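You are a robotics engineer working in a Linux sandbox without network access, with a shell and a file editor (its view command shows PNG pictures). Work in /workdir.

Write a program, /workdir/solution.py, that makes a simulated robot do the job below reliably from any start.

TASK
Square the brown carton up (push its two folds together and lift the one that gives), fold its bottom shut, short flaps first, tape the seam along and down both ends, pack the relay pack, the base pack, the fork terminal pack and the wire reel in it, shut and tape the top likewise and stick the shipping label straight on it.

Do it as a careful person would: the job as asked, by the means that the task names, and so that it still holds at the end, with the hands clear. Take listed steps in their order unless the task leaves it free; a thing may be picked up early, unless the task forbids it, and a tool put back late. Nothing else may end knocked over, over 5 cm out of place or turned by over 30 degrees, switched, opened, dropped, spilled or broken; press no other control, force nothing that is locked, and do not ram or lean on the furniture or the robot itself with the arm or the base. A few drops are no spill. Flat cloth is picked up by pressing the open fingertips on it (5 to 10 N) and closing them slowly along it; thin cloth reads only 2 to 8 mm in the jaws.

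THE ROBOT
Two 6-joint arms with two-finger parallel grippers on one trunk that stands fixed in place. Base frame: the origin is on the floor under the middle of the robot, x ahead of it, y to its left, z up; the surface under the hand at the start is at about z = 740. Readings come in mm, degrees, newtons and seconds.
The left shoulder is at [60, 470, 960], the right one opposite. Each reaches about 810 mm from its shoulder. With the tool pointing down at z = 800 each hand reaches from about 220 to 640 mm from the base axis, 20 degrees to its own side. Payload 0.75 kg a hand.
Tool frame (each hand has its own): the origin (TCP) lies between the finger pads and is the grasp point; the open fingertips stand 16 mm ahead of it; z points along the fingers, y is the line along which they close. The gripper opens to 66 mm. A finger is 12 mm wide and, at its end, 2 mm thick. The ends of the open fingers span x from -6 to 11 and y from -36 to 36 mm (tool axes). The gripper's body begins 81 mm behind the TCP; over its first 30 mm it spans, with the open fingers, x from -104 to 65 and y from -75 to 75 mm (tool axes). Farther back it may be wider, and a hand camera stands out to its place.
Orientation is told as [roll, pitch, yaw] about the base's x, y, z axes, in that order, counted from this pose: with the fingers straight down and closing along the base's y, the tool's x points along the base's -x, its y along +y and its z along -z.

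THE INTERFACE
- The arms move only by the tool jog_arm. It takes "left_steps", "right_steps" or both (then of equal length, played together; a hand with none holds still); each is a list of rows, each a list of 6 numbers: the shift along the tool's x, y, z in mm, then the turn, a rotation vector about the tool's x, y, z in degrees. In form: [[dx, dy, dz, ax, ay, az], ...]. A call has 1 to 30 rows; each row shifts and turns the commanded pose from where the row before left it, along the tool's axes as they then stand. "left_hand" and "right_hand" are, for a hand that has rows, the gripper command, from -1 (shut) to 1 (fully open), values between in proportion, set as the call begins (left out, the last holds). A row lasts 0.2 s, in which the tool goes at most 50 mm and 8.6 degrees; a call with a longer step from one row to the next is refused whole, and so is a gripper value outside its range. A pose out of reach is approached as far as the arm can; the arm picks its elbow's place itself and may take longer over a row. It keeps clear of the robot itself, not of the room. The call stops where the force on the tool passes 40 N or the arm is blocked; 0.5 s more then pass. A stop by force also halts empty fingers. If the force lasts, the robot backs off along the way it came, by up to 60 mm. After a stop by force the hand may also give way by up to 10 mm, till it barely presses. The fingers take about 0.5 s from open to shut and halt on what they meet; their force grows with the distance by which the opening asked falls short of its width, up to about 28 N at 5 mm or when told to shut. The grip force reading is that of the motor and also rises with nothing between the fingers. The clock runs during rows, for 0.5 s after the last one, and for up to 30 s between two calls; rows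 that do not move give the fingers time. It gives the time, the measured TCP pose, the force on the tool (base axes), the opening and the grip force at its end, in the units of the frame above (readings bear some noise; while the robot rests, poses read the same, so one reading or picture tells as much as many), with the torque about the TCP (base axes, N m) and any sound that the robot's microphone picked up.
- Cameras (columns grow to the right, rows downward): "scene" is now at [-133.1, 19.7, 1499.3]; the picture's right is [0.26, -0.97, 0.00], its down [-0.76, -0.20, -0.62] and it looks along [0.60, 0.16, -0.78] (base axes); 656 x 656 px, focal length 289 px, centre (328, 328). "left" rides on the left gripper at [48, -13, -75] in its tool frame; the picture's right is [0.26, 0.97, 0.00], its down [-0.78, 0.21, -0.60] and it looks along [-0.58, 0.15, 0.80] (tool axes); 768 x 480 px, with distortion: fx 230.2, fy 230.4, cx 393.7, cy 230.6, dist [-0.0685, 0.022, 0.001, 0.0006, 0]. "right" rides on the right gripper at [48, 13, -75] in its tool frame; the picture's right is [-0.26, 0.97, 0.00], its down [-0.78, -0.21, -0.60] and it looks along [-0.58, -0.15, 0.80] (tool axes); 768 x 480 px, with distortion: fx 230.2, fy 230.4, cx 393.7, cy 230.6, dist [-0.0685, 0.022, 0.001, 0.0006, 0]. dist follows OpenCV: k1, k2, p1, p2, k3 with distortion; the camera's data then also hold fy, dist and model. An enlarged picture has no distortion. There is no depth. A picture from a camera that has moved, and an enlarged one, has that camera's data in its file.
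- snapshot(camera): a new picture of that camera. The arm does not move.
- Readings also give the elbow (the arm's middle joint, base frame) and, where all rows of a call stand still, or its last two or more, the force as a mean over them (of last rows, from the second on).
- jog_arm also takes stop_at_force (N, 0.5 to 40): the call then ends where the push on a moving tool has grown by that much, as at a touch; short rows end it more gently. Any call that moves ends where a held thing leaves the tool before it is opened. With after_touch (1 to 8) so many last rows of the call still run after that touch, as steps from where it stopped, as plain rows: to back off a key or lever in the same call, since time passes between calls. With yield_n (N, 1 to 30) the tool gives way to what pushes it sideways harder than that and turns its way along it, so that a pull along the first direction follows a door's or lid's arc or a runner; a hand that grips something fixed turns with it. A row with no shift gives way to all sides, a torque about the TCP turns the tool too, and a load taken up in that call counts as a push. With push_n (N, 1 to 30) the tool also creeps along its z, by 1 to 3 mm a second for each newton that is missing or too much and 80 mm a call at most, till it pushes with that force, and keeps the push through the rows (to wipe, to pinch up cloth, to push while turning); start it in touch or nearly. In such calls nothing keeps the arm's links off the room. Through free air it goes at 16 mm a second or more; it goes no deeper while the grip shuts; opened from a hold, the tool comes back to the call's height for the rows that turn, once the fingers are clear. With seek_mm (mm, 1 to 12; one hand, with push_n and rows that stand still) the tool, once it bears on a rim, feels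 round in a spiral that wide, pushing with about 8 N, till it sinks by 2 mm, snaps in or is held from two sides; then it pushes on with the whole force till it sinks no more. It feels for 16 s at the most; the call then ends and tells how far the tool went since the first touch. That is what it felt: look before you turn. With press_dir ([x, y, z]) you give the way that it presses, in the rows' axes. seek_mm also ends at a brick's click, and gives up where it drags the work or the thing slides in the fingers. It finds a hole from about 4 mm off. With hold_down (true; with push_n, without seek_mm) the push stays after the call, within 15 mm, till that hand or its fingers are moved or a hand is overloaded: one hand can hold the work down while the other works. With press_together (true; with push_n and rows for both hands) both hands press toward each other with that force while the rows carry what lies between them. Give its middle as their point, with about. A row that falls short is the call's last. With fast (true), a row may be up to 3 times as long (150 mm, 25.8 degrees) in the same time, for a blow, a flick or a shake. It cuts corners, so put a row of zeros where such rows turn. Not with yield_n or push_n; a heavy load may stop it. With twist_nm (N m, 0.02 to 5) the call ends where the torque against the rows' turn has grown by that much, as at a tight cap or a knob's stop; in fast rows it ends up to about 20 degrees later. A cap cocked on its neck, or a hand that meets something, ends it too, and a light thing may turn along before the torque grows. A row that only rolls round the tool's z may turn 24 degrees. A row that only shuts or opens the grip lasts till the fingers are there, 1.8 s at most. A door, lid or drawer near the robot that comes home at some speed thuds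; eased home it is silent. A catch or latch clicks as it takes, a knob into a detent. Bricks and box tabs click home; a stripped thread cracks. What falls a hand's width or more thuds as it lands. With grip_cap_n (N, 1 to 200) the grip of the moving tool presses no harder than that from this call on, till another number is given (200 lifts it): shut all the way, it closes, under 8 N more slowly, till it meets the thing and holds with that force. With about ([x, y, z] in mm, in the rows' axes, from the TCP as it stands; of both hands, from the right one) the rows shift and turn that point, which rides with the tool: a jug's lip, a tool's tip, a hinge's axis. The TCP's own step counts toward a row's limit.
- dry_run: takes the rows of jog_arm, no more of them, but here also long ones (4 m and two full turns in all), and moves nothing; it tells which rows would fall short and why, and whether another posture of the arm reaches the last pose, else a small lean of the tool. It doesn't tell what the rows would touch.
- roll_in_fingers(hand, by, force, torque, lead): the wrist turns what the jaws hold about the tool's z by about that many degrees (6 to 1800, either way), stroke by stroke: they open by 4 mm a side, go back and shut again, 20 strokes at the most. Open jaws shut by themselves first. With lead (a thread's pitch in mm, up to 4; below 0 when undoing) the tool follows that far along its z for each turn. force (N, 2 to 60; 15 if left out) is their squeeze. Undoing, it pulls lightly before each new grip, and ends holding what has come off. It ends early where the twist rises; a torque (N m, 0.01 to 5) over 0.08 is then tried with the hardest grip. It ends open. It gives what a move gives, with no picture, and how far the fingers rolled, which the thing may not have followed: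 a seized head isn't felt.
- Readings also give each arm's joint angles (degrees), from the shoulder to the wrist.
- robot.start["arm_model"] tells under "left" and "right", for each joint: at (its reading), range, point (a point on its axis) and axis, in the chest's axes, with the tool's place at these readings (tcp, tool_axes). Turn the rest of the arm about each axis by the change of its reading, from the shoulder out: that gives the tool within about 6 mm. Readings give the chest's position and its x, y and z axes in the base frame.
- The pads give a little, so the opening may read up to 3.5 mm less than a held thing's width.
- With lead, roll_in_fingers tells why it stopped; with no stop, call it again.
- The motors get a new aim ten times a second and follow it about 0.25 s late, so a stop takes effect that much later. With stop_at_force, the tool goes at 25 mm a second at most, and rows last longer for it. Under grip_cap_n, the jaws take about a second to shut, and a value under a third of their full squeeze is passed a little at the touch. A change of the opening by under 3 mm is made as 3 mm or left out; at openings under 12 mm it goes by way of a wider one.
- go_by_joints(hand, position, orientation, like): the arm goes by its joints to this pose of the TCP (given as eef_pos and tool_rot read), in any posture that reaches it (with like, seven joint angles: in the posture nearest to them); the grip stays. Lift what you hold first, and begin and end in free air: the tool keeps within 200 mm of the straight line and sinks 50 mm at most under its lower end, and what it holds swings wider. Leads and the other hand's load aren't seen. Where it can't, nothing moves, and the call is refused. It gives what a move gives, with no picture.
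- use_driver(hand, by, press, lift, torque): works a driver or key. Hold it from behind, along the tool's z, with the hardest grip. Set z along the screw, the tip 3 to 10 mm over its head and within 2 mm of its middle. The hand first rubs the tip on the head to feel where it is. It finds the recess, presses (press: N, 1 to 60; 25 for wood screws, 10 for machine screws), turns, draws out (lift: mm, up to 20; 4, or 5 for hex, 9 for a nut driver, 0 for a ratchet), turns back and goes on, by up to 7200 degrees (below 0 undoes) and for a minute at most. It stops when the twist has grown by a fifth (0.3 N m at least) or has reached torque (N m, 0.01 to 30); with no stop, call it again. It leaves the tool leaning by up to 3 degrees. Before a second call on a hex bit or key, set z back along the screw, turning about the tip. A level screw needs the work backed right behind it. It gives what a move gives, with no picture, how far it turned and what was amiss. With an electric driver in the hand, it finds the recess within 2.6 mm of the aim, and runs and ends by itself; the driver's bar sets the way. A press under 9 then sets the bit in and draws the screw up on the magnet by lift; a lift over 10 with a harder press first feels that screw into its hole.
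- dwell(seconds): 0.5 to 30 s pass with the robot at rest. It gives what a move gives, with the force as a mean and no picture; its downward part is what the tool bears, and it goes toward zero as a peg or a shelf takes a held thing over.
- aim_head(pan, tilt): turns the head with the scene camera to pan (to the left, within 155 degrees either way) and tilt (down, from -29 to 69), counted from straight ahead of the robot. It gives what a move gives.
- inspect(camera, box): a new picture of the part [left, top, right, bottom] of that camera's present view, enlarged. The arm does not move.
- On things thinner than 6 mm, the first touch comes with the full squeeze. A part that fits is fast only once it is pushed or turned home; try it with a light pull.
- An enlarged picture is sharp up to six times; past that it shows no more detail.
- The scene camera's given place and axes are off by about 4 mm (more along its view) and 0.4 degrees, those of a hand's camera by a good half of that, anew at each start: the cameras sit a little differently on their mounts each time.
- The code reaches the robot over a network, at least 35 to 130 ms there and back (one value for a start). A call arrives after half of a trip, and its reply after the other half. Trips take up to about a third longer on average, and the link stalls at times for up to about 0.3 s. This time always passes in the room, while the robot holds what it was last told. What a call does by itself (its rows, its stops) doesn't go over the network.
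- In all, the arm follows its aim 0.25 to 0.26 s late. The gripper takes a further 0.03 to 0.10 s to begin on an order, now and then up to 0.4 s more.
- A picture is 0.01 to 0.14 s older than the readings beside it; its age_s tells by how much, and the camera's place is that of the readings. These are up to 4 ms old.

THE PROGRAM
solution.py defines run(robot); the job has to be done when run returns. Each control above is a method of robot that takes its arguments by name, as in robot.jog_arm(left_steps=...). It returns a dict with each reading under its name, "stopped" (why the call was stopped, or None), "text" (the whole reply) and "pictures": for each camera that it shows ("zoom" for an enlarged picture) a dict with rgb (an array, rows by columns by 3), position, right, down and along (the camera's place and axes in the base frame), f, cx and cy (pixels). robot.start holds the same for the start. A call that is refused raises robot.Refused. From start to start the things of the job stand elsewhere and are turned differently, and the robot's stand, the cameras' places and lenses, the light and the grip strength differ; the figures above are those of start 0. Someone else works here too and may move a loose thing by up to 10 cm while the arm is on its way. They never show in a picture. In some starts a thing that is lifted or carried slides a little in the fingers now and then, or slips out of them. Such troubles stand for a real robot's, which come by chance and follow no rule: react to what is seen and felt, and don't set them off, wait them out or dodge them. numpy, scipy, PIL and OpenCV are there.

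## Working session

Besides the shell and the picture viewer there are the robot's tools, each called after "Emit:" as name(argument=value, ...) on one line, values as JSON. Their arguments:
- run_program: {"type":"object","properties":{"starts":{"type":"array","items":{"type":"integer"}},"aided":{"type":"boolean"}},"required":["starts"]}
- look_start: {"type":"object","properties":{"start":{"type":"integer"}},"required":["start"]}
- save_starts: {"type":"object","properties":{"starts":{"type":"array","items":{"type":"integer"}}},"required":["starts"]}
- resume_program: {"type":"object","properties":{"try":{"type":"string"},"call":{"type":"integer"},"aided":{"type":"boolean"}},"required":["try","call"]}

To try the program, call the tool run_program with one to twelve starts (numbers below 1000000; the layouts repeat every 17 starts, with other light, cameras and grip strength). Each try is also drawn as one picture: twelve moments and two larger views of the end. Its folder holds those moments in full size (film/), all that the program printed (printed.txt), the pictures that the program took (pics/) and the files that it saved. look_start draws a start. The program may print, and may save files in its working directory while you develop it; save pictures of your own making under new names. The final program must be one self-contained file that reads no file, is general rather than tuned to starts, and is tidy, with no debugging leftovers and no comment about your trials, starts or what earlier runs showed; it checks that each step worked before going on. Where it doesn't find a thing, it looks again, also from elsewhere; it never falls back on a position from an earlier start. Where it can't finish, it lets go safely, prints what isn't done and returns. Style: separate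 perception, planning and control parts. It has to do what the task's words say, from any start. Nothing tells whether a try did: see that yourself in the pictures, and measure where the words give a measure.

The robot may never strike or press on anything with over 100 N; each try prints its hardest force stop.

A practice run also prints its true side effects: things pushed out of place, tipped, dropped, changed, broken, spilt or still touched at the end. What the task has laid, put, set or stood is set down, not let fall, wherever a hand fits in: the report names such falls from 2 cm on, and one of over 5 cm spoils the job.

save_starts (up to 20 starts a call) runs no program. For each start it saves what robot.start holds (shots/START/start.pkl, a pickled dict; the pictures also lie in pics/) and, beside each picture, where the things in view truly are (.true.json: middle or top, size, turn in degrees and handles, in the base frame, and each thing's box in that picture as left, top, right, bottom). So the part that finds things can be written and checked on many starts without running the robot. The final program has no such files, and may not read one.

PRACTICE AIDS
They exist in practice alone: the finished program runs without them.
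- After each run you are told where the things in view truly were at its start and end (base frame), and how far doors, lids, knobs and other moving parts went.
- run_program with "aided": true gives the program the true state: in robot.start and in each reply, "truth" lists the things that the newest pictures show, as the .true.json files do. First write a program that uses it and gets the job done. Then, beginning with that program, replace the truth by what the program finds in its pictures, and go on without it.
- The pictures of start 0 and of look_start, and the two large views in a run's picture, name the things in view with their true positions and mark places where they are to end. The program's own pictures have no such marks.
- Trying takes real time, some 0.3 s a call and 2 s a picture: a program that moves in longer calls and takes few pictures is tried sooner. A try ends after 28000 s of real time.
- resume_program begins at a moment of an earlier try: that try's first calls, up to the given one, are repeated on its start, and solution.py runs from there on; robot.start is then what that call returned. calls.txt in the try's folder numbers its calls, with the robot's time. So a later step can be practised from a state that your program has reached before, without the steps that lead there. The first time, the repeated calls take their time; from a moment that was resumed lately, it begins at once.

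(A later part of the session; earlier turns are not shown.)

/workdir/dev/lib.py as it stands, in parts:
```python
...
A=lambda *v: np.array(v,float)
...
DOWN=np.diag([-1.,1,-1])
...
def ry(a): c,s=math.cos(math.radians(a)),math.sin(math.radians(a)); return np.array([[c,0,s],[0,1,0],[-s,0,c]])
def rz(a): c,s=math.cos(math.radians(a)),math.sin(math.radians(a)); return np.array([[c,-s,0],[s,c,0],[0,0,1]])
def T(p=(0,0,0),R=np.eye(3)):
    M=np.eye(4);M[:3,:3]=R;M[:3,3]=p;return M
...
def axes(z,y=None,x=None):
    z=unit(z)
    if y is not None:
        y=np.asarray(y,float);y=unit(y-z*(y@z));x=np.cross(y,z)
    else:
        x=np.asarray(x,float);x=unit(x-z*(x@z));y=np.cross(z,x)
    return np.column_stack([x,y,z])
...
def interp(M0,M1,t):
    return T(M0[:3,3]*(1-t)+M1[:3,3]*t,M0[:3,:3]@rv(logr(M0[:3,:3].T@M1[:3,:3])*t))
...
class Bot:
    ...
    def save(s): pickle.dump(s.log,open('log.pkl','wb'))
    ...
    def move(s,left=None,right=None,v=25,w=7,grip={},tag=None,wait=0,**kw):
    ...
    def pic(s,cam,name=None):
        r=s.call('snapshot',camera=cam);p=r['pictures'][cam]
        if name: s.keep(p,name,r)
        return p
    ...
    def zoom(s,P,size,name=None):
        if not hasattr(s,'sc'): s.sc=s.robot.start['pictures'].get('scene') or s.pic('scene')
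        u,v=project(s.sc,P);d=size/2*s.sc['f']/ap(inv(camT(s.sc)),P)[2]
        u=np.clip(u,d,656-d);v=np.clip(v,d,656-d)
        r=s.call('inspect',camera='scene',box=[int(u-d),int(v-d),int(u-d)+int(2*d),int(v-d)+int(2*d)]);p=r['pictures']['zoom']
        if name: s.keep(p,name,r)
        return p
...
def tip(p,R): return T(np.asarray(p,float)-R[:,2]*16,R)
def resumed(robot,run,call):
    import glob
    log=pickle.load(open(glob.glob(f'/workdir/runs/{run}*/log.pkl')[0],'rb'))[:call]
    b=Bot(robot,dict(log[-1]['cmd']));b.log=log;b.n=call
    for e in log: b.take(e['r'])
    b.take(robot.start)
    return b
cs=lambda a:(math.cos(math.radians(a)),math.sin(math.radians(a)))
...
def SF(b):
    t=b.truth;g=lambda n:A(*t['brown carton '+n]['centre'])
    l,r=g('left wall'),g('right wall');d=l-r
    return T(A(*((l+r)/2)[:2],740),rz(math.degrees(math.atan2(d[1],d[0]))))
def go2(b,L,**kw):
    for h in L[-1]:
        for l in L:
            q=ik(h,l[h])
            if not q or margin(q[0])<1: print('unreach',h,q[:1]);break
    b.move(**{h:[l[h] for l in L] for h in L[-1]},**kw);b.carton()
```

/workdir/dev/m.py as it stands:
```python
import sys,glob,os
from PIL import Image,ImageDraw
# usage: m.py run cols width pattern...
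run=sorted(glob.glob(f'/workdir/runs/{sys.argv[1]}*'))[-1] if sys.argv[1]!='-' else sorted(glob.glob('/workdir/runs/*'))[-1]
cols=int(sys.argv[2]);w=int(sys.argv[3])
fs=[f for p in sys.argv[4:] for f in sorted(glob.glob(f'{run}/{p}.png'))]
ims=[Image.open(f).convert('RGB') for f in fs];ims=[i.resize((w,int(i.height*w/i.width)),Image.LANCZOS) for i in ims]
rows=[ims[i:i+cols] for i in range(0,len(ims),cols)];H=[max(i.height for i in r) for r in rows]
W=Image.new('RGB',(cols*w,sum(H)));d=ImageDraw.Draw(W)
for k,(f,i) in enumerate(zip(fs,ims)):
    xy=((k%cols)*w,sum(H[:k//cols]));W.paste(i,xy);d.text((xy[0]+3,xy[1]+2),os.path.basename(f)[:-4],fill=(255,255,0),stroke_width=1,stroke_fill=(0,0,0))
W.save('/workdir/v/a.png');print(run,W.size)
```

```bash
cd /workdir && head -5 runs/029*/printed.txt; python dev/m.py - 4 400 'a?'
```

```text
   carton C[276.0, -36.0, 866.0] y-88.0 t90 fbf=1 kbf=0 kw=92 lbf=142 ltf=1 lw=88 rbf=147 rtf=-0 rw=88
   carton C[273.0, -35.0, 866.0] y-88.0 t90 fbf=1 kbf=0 kw=93 lbf=97 ltf=1 lw=87 rbf=98 rtf=-0 rw=87
   carton C[273.0, -35.0, 866.0] y-88.0 t90 fbf=1 kbf=0 kw=93 lbf=97 ltf=1 lw=87 rbf=98 rtf=-0 rw=87
   carton C[273.0, -35.0, 866.0] y-88.0 t90 fbf=1 kbf=0 kw=93 lbf=97 ltf=1 lw=87 rbf=98 rtf=-0 rw=87
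   carton C[273.0, -35.0, 866.0] y-88.0 t90 fbf=1 ftf=1 kbf=0 ktf=-0 kw=93 lbf=97 lw=87 rbf=98 rw=87
/workdir/runs/029_start10 (1600, 400)
```

View /workdir/v/a.png

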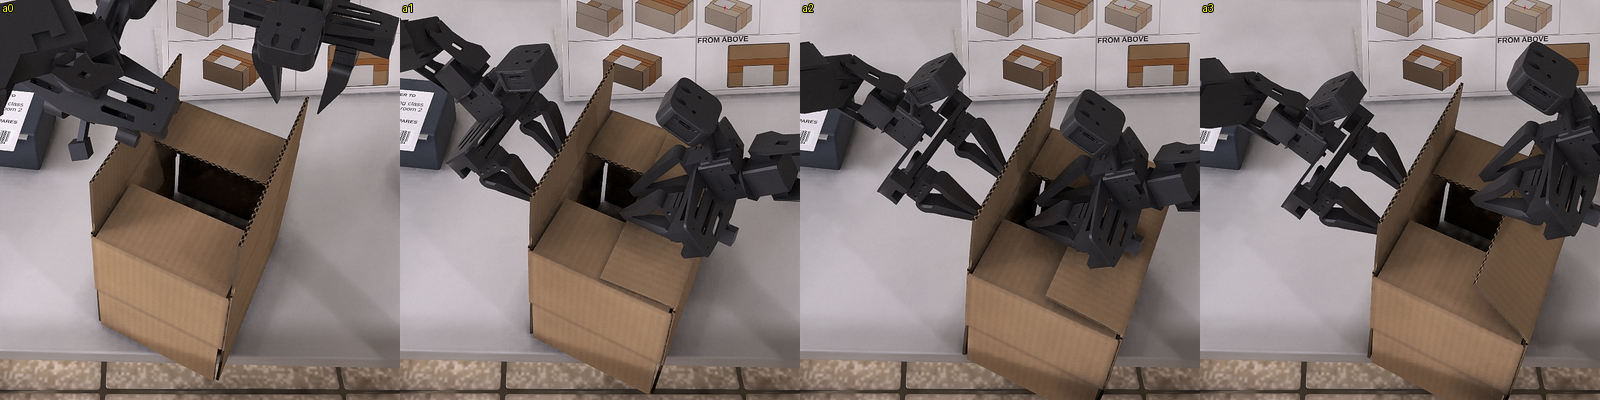

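```bash
cd /workdir && cat > solution.py <<'EOF'
import sys; sys.path.insert(0,'/workdir/dev')
from lib import *
def run(robot):
    b=resumed(robot,'029',71)
    try:
        go=lambda L,**kw:go2(b,L,**kw)
        S=SF(b);sg={'left':-1,'right':1}
        def P(h,y,z,t): s=sg[h];return {h:S@tip((15,s*y,z),axes((0,-s*cs(t)[0],-cs(t)[1]),x=(0,0,-1)))}
        def lg(h,a,r,t): return P(h,79-r*cs(a)[1],186+r*cs(a)[0],t)
        go([lg('left',-25,150,45)|lg('right',-25,150,45),P('left',100,165,25)|lg('right',-25,70,30),P('left',76,165,25)|lg('right',-10,62,30)],grip={'right':30,'left':55})
        for aa in ((0,10,20),(30,45),(60,75,90)): go([lg('right',a,58-a*.1,30+a*.15) for a in aa],v=8,tag=f'{aa[-1]}')
        go([P('right',30,165,44)],v=6,tag='press')
        go([P('left',100,190,25),lg('left',-20,70,25)],v=12)
        for aa in ((0,10,20),(30,45),(60,75)): go([lg('left',a,60,25) for a in aa],v=8,tag=f'{aa[-1]}')
        b.zoom(A(385,-50,880),450,'a1')
        go([P('right',48,180,44)|P('left',15,200,25),P('right',48,172,44)|P('left',-14,198,22)],v=6,tag='over');b.zoom(A(385,-50,880),450,'a2')
        go([P('left',-14,168,22)],v=6,tag='press')
        go([P('right',80,260,44)]);b.zoom(A(385,-50,880),450,'a3')
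        b.move(right=T((350,-420,1050),DOWN));b.pic('right')
        t=b.truth['red tape gun'];G=T(t['centre'],rz(t['yaw']))
        H0=T((-46,-17,-8),DOWN);H=T((-46,-17,-8),ry(-39)@DOWN)
        b.move(right=[G@T((0,0,90))@H0,G@H0],grip={'right':55},v=15)
        b.move(grip={'right':0},wait=6,grip_cap_n=14)
        b.move(right=G@T((0,0,220))@H0,v=10)
        b.move(grip={'right':0},wait=3,grip_cap_n=200);print(b.n)
    finally: b.save()
EOF
```

```text
(no output)
```

Emit:
resume_program(try="029_start10", call=71, aided=true)

```text
start 10: the program ran to its end; ended at 255 s after 22 calls; force stops 2, the hardest at 40 N; side effects: spares carton left is still touched; spares carton left bottom is still touched; spares gun is still touched; spares carton back bottom is still touched; picture: runs/030_start10/film.png
truly, at the start (base frame, mm): brown carton middle [475.0, -16.0, 742.0], turned -96.0 degrees; relay pack middle [403.0, 147.0, 759.0], turned -83.0 degrees; brown carton inside top [430.0, -11.0, 818.0], turned -96.0 degrees; base pack middle [348.0, 294.0, 757.0], turned -166.0 degrees; fork terminal pack middle [436.0, 254.0, 755.0], turned -13.0 degrees; wire reel middle [490.0, 353.0, 758.0], turned 61.0 degrees; shipping label middle [575.0, 216.0, 815.0], turned -96.0 degrees; brown carton front bottom flap middle [386.0, -6.0, 742.0], turned to 0.0 degrees (shut 90.0, open 0.0); brown carton left bottom flap middle [394.0, 28.0, 748.0], turned to 0.0 degrees (shut 90.0, open 0.0); brown carton back bottom flap middle [371.0, -156.0, 751.0], turned to 0.0 degrees (shut 90.0, open 0.0); brown carton left wall middle [479.0, 19.0, 748.0], turned to 2.0 degrees (shut 90.0, open 0.0); brown carton back wall middle [459.0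, -165.0, 751.0], turned to 178.0 degrees (shut 90.0, open 0.0); label feeder middle [601.0, 214.0, 777.0], turned -96.0 degrees; brown carton left top flap middle [563.0, 10.0, 748.0], turned to 0.0 degrees (shut 90.0, open 0.0); brown carton front top flap middle [563.0, -25.0, 742.0], turned to 0.0 degrees (shut 90.0, open 0.0); brown carton back top flap middle [547.0, -174.0, 751.0], turned to 0.0 degrees (shut 90.0, open 0.0)
truly, at the end (base frame, mm): brown carton middle [432.0, -128.0, 866.0], turned -27.0 degrees; relay pack middle [410.0, 329.0, 759.0], turned -91.0 degrees; brown carton inside top [466.0, -59.0, 911.0], turned -27.0 degrees; base pack middle [322.0, 367.0, 757.0], turned -130.0 degrees; fork terminal pack middle [440.0, 387.0, 755.0], turned -1.0 degrees; wire reel middle [490.0, 353.0, 758.0], turned 61.0 degrees; shipping label middle [576.0, 217.0, 815.0], turned -96.0 degrees; brown carton left bottom flap middle [402.0, -29.0, 914.0], turned to 88.7 degrees (shut 90.0, open 0.0); brown carton left wall middle [369.0, -10.0, 866.0], turned to 87.4 degrees (shut 90.0, open 0.0); red tape gun middle [463.0, -415.0, 936.0], turned 6.0 degrees; brown carton front bottom flap middle [432.0, -127.0, 955.0], turned to 1.4 degrees (shut 90.0, open 0.0); brown carton back bottom flap middle [489.0, -27.0, 923.0], turned to 80.8 degrees (shut 90.0, open 0.0); brown carton left top flap middle [369.0, -10.0, 781.0], turned to 0.4 degrees (shut 90.0, open 0.0); brown carton back wall middle [506.0, 7.0, 866.0], turned to 92.6 degrees (shut 90.0, open 0.0); brown carton right bottom flap middle [536.0, -92.0, 913.0], turned to 89.5 degrees (shut 90.0, open 0.0); brown carton front top flap middle [433.0, -124.0, 778.0], turned to 5.8 degrees (shut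 90.0, open 0.0)
truly, parts that move: brown carton front bottom flap turns from 90 (shut) to 0 (open) degrees: 0 at the start, 0 to 10.5 on the way, 1.4 at the end; brown carton left bottom flap turns from 90 (shut) to 0 (open) degrees: 0 at the start, 0 to 141.7 on the way, 88.7 at the end; brown carton back bottom flap turns from 90 (shut) to 0 (open) degrees: 0 at the start, 0 to 80.8 on the way, 80.8 at the end; brown carton left wall turns from 90 (shut) to 0 (open) degrees: 2 at the start, 2 to 92.4 on the way, 87.4 at the end; brown carton back wall turns from 90 (shut) to 0 (open) degrees: 178 at the start, 87.6 to 178 on the way, 92.6 at the end; brown carton left top flap turns from 90 (shut) to 0 (open) degrees: 0 at the start, 0 to 1.3 on the way, 0.4 at the end; brown carton front top flap turns from 90 (shut) to 0 (open) degrees: 0 at the start, 0 to 5.8 on the way, 5.8 at the end; brown carton back top flap turns from 90 (shut) to 0 (open) degrees: 0 at the start, -1.7 to 10.3 on the way, -1.7 at the end
5] e[-0.9 -4.7 -8.8] re[-0.6  0.8 -0.2] F[-6.  -7.3  0.6] o30.4
   carton C[340.0, -125.0, 915.0] y-25.0 t112 fbf=2 ftf=1 kbf=0 ktf=0 kw=92 lbf=86 lw=88 rbf=89 rw=88
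#74 45 t215 r p[ 345.6 -101.   977. ] e[ 3.6 -4.6  3.6] re[ 0.5 -0.2 -0.8] F[ -7.3 -15.5   8.3] o30.4
   carton C[351.0, -111.0, 912.0] y-24.0 t114 fbf=4 ftf=1 kbf=0 ktf=10 kw=92 lbf=86 lw=88 rbf=89 rw=88
  ! 75 ['stopped in row 6 (right hand): the force on the tool passed its limit at 40 N (the readings are from after the stop); the commanded pose is now the measured one']
#75 90 t217 r p[360.7 -84.  985.2] e[0. 0. 0.] re[0. 0. 0.] F[3.2 2.5 3.1] o30.4
   carton C[365.0, -99.0, 921.0] y-24.0 t120 fbf=2 ftf=1 kbf=0 ktf=8 kw=89 lbf=86 lw=91 rbf=89 rw=91
  ! 76 ['stopped in row 12 (right hand): the force on the tool passed its limit at 40 N (the readings are from after the stop); the commanded pose is now the measured one']
#76 press t220 r p[364.1 -80.3 977.6] e[0. 0. 0.] re[0. 0. 0.] F[-1.2 -0.9  2.2] o30.6
   carton C[369.0, -92.0, 922.0] y-25.0 t121 fbf=2 ftf=1 kbf=0 ktf=9 kw=88 lbf=86 lw=92 rbf=89 rw=92
   carton C[415.0, -83.0, 910.0] y-22.0 t85 fbf=2 ftf=1 kbf=0 ktf=1 kw=88 lbf=86 ltf=0 lw=92 rbf=89
  ! 78 ['stopped in row 8 (left hand): the arm was blocked (hand on something outside); the commanded pose is now the measured one']
#78 20 t225 l p[453.7  79.9 986.5] e[0. 0. 0.] re[0. 0. 0.] F[ 4.  -3.4  0.7] o55.4
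   carton C[448.0, -95.0, 887.0] y-20.0 t86 fbf=1 ftf=1 kbf=1 ktf=1 kw=92 lbf=86 ltf=0 lw=88 rbf=88
#79 45 t228 l p[404.2  17.2 978.9] e[18.7 18.   3.7] re[ 0.3 -0.1  2.6] F[-6.6 11.2  2. ] o55.7
   carton C[438.0, -116.0, 866.0] y-27.0 t90 fbf=10 ftf=2 kbf=57 kw=92 lbf=86 ltf=0 lw=88 rbf=88 rw=88
#80 75 t230 l p[379.7 -12.4 958.9] e[ 0.6  2.5 10.6] re[-0.9 -0.8 -0.1] F[-4.5  5.9  6.8] o55.2
   carton C[438.0, -110.0, 866.0] y-27.0 t90 fbf=4 ftf=1 kbf=65 kw=92 lbf=87 ltf=0 lw=88 rbf=89 rw=88
#83 over t233 l p[368.9 -40.8 952. ] e[4.2 5.7 8. ] re[-0.4 -0.6  0.2] F[-7.3  8.6  4.5] o55.4
#83 over t233 r p[ 341.8 -100.6  929.3] e[2.1 0.8 6.2] re[ 0.5 -0.3 -0.3] F[0.9 0.1 3.7] o30.4
   carton C[433.0, -123.0, 866.0] y-27.0 t90 fbf=1 ftf=4 kbf=70 ktf=0 kw=93 lbf=88 ltf=0 lw=87 rbf=89
#85 press t235 l p[366.7 -46.7 941. ] e[ 2.  -0.2 27. ] re[-2.1 -0.8 -0.1] F[-4.8  6.9 15.4] o55.7
   carton C[432.0, -127.0, 866.0] y-27.0 t90 fbf=1 ftf=5 kbf=80 ktf=-1 kw=93 lbf=89 ltf=0 lw=87 rbf=89
   carton C[432.0, -127.0, 866.0] y-27.0 t90 fbf=1 ftf=5 kbf=80 ktf=-2 kw=93 lbf=89 ltf=0 lw=87 rbf=90
93
```

```bash
cd /workdir && python dev/m.py - 4 400 'a?'
```

```text
/workdir/runs/030_start10 (1600, 400)
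```

View /workdir/v/a.png

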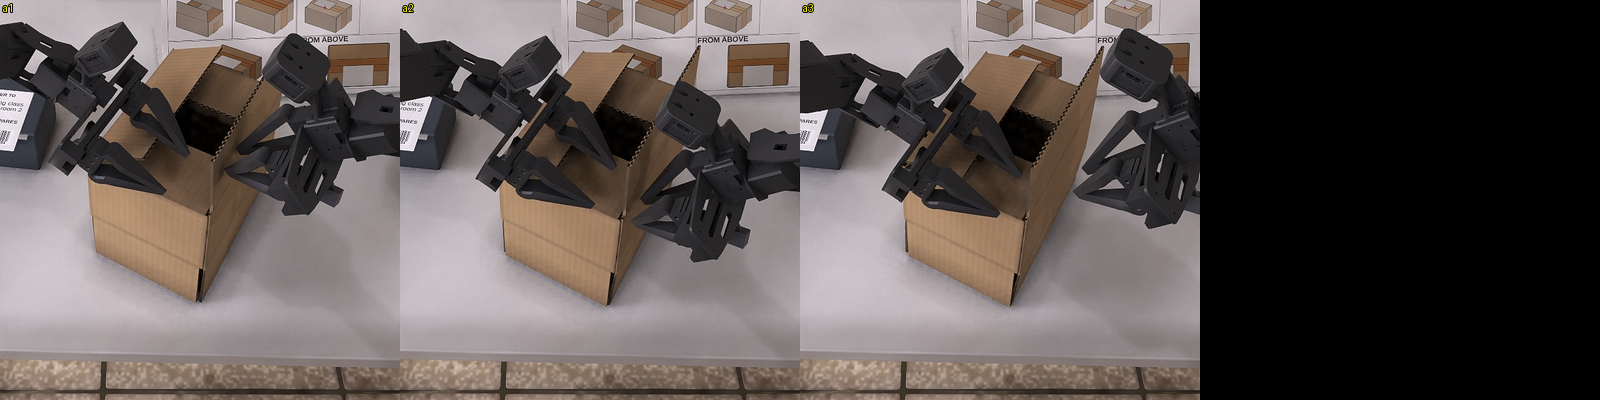

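```bash
cd /workdir && python - <<'EOF'
s=open('solution.py').read()
s=s.replace("P('left',100,165,25)|lg('right',-25,70,30),P('left',76,165,25)|lg('right',-10,62,30)","P('left',100,195,25)|lg('right',-25,70,30),P('left',76,195,25)|lg('right',-2,58,30)")
s=s.replace("go([lg('right',a,58-a*.1,30+a*.15) for a in aa]","go([lg('right',a,54-a*.08,30+a*.15)|P('left',np.interp(a,(0,20,45,90),(72,52,54,70)),195,25) for a in aa]")
open('solution.py','w').write(s)
EOF
```

```text
(no output)
```

Emit:
resume_program(try="029_start10", call=71, aided=true)

```text
start 10: the program ran to its end; ended at 249 s after 22 calls; force stops 0; side effects: spares carton back is still touched; spares gun is still touched; picture: runs/031_start10/film.png
truly, at the start (base frame, mm): brown carton middle [475.0, -16.0, 742.0], turned -96.0 degrees; relay pack middle [403.0, 147.0, 759.0], turned -83.0 degrees; brown carton inside top [430.0, -11.0, 818.0], turned -96.0 degrees; base pack middle [348.0, 294.0, 757.0], turned -166.0 degrees; fork terminal pack middle [436.0, 254.0, 755.0], turned -13.0 degrees; wire reel middle [490.0, 353.0, 758.0], turned 61.0 degrees; shipping label middle [575.0, 216.0, 815.0], turned -96.0 degrees; brown carton front bottom flap middle [386.0, -6.0, 742.0], turned to 0.0 degrees (shut 90.0, open 0.0); brown carton left bottom flap middle [394.0, 28.0, 748.0], turned to 0.0 degrees (shut 90.0, open 0.0); brown carton back bottom flap middle [371.0, -156.0, 751.0], turned to 0.0 degrees (shut 90.0, open 0.0); brown carton left wall middle [479.0, 19.0, 748.0], turned to 2.0 degrees (shut 90.0, open 0.0); brown carton back wall middle [459.0, -165.0, 751.0], turned to 178.0 degrees (shut 90.0, open 0.0); label feeder middle [601.0, 214.0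, 777.0], turned -96.0 degrees; brown carton left top flap middle [563.0, 10.0, 748.0], turned to 0.0 degrees (shut 90.0, open 0.0); brown carton front top flap middle [563.0, -25.0, 742.0], turned to 0.0 degrees (shut 90.0, open 0.0); brown carton back top flap middle [547.0, -174.0, 751.0], turned to 0.0 degrees (shut 90.0, open 0.0)
truly, at the end (base frame, mm): brown carton middle [301.0, -205.0, 865.0], turned -25.0 degrees; relay pack middle [410.0, 329.0, 759.0], turned -91.0 degrees; brown carton inside top [333.0, -135.0, 911.0], turned -25.0 degrees; base pack middle [322.0, 367.0, 757.0], turned -130.0 degrees; fork terminal pack middle [440.0, 387.0, 755.0], turned -1.0 degrees; wire reel middle [490.0, 353.0, 758.0], turned 61.0 degrees; shipping label middle [576.0, 217.0, 815.0], turned -96.0 degrees; brown carton back wall middle [370.0, -68.0, 866.0], turned to 92.2 degrees (shut 90.0, open 0.0); brown carton back bottom flap middle [369.0, -69.0, 955.0], turned to 1.4 degrees (shut 90.0, open 0.0); red tape gun middle [470.0, -418.0, 945.0], turned 4.0 degrees; brown carton left bottom flap middle [268.0, -107.0, 914.0], turned to 88.7 degrees (shut 90.0, open 0.0); brown carton back top flap middle [370.0, -66.0, 778.0], turned to -1.3 degrees (shut 90.0, open 0.0); brown carton right bottom flap middle [403.0, -166.0, 913.0], turned to 89.0 degrees (shut 90.0, open 0.0); brown carton left wall middle [234.0, -89.0, 866.0], turned to 87.8 degrees (shut 90.0, open 0.0); brown carton front bottom flap middle [313.0, -178.0, 939.0], turned to 52.9 degrees (shut 90.0, open 0.0); brown carton right wall middle [437.0, -183.0, 866.0], turned to 87.8 degrees (shut 90.0, open 0.0)
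truly, parts that move: brown carton front bottom flap turns from 90 (shut) to 0 (open) degrees: 0 at the start, 0 to 90.4 on the way, 52.9 at the end; brown carton left bottom flap turns from 90 (shut) to 0 (open) degrees: 0 at the start, 0 to 90.8 on the way, 88.7 at the end; brown carton back bottom flap turns from 90 (shut) to 0 (open) degrees: 0 at the start, 0 to 5 on the way, 1.4 at the end; brown carton left wall turns from 90 (shut) to 0 (open) degrees: 2 at the start, 2 to 89.9 on the way, 87.8 at the end; brown carton back wall turns from 90 (shut) to 0 (open) degrees: 178 at the start, 90.1 to 178 on the way, 92.2 at the end; brown carton left top flap turns from 90 (shut) to 0 (open) degrees: 0 at the start, 0 to 1.3 on the way, 1.3 at the end; brown carton front top flap turns from 90 (shut) to 0 (open) degrees: 0 at the start, 0 to 15.8 on the way, 15.4 at the end; brown carton back top flap turns from 90 (shut) to 0 (open) degrees: 0 at the start, -3.1 to 0.9 on the way, -1.3 at the end
   carton C[342.0, -125.0, 867.0] y-24.0 t90 fbf=1 kbf=0 ktf=0 kw=92 lbf=86 ltf=1 lw=88 rbf=89 rw=88
#73 20 t213 l p[411.3  35.7 927.8] e[ 19.4  22.5 -14. ] re[2.  0.4 2.4] F[-8.2 13.2  1.5] o55.4
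#73 20 t213 r p[ 334.5 -123.2  974.1] e[ 1.1 -8.1 -9.9] re[-0.9  0.7 -0.8] F[ -7.7 -11.9   1.4] o30.4
   carton C[347.0, -126.0, 868.0] y-23.0 t90 fbf=18 ftf=1 kbf=0 ktf=0 kw=92 lbf=86 lw=88 rbf=89 rw=88
#74 45 t214 l p[410.9  35.1 927.4] e[ 18.1  20.  -14.4] re[2.  0.4 2.4] F[-7.4 13.6  1.8] o55.4
#74 45 t214 r p[ 343.8 -105.3  965.4] e[ 2.8 -6.9 -5.8] re[-0.3  0.5 -0.9] F[ -7.8 -11.9   3.1] o30.4
   carton C[348.0, -127.0, 866.0] y-23.0 t90 fbf=46 ftf=1 kbf=0 ktf=1 kw=91 lbf=88 lw=89 rbf=89 rw=89
#75 90 t216 l p[406.   36.1 928.1] e[  6.6   6.5 -13.7] re[1.6 0.7 1. ] F[ 6.8 -2.5 -0.6] o55.4
#75 90 t216 r p[347.3 -87.3 939.6] e[ 1.1 -0.2  2.6] re[ 0.5 -0.  -0.7] F[-2.7 -6.1  7. ] o30.4
   carton C[347.0, -128.0, 866.0] y-23.0 t90 fbf=90 ftf=3 kbf=0 ktf=0 kw=92 lbf=90 lw=88 rbf=90 rw=88
#76 press t218 r p[353.7 -80.1 938.4] e[ 6.6  4.9 22.3] re[ 2.7 -1.4 -1.1] F[-4.6 -7.6 14.5] o30.4
   carton C[347.0, -129.0, 866.0] y-23.0 t90 fbf=90 ftf=3 kbf=0 ktf=0 kw=92 lbf=90 lw=88 rbf=90 rw=88
   carton C[347.0, -129.0, 866.0] y-23.0 t90 fbf=90 ftf=3 kbf=0 kw=92 lbf=90 ltf=1 lw=88 rbf=90 rw=88
#78 20 t222 l p[401.2  29.6 977.3] e[  6.6  10.5 -11.8] re[1.5 0.6 0.9] F[-9.5  9.3  0.2] o55.4
   carton C[345.0, -133.0, 866.0] y-23.0 t90 fbf=90 ftf=6 kbf=3 kw=92 lbf=90 ltf=1 lw=88 rbf=90 rw=88
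#79 45 t224 l p[393.3  10.5 963.5] e[  7.8  11.3 -11.7] re[1.8 0.9 1.1] F[-6.8  9.8  1.4] o55.4
   carton C[338.0, -151.0, 864.0] y-23.0 t89 fbf=90 ftf=15 kbf=4 ktf=-2 kw=92 lbf=91 lw=88 rbf=91 rw=88
#80 75 t225 l p[402.    6.  938.8] e[22.9 20.9 -9.5] re[1.7 0.4 2.8] F[-0.5 10.1  3.5] o55.4
   carton C[337.0, -152.0, 864.0] y-23.0 t89 fbf=90 ftf=16 kbf=5 ktf=-3 kw=92 lbf=91 lw=88 rbf=91 rw=88
#83 over t228 l p[364.7 -40.  931.6] e[  0.    6.5 -12.4] re[1.8 0.8 0. ] F[-9.1 10.   2.3] o55.4
#83 over t228 r p[ 339.  -100.   921.5] e[-0.7  1.4 -1.6] re[-0.1  0.5  0. ] F[1.1 0.2 4.7] o30.4
   carton C[301.0, -202.0, 864.0] y-26.0 t89 fbf=83 ftf=16 kbf=2 ktf=-1 kw=90 lbf=91 lw=90 rbf=89 rw=90
#85 press t229 l p[366.8 -42.3 907.5] e[ 2.1  4.2 -6.5] re[1.1 0.3 0.1] F[ 2.6 -1.8  3.2] o55.4
   carton C[300.0, -204.0, 864.0] y-26.0 t89 fbf=82 ftf=15 kbf=2 ktf=-2 kw=90 lbf=90 lw=90 rbf=89 rw=90
   carton C[301.0, -205.0, 865.0] y-24.0 t90 fbf=53 kbf=1 ktf=-1 kw=92 lbf=89 ltf=1 lw=88 rbf=89 rw=88
93
```

```bash
cd /workdir && python dev/m.py - 4 400 'a?'
```

```text
/workdir/runs/031_start10 (1600, 400)
```

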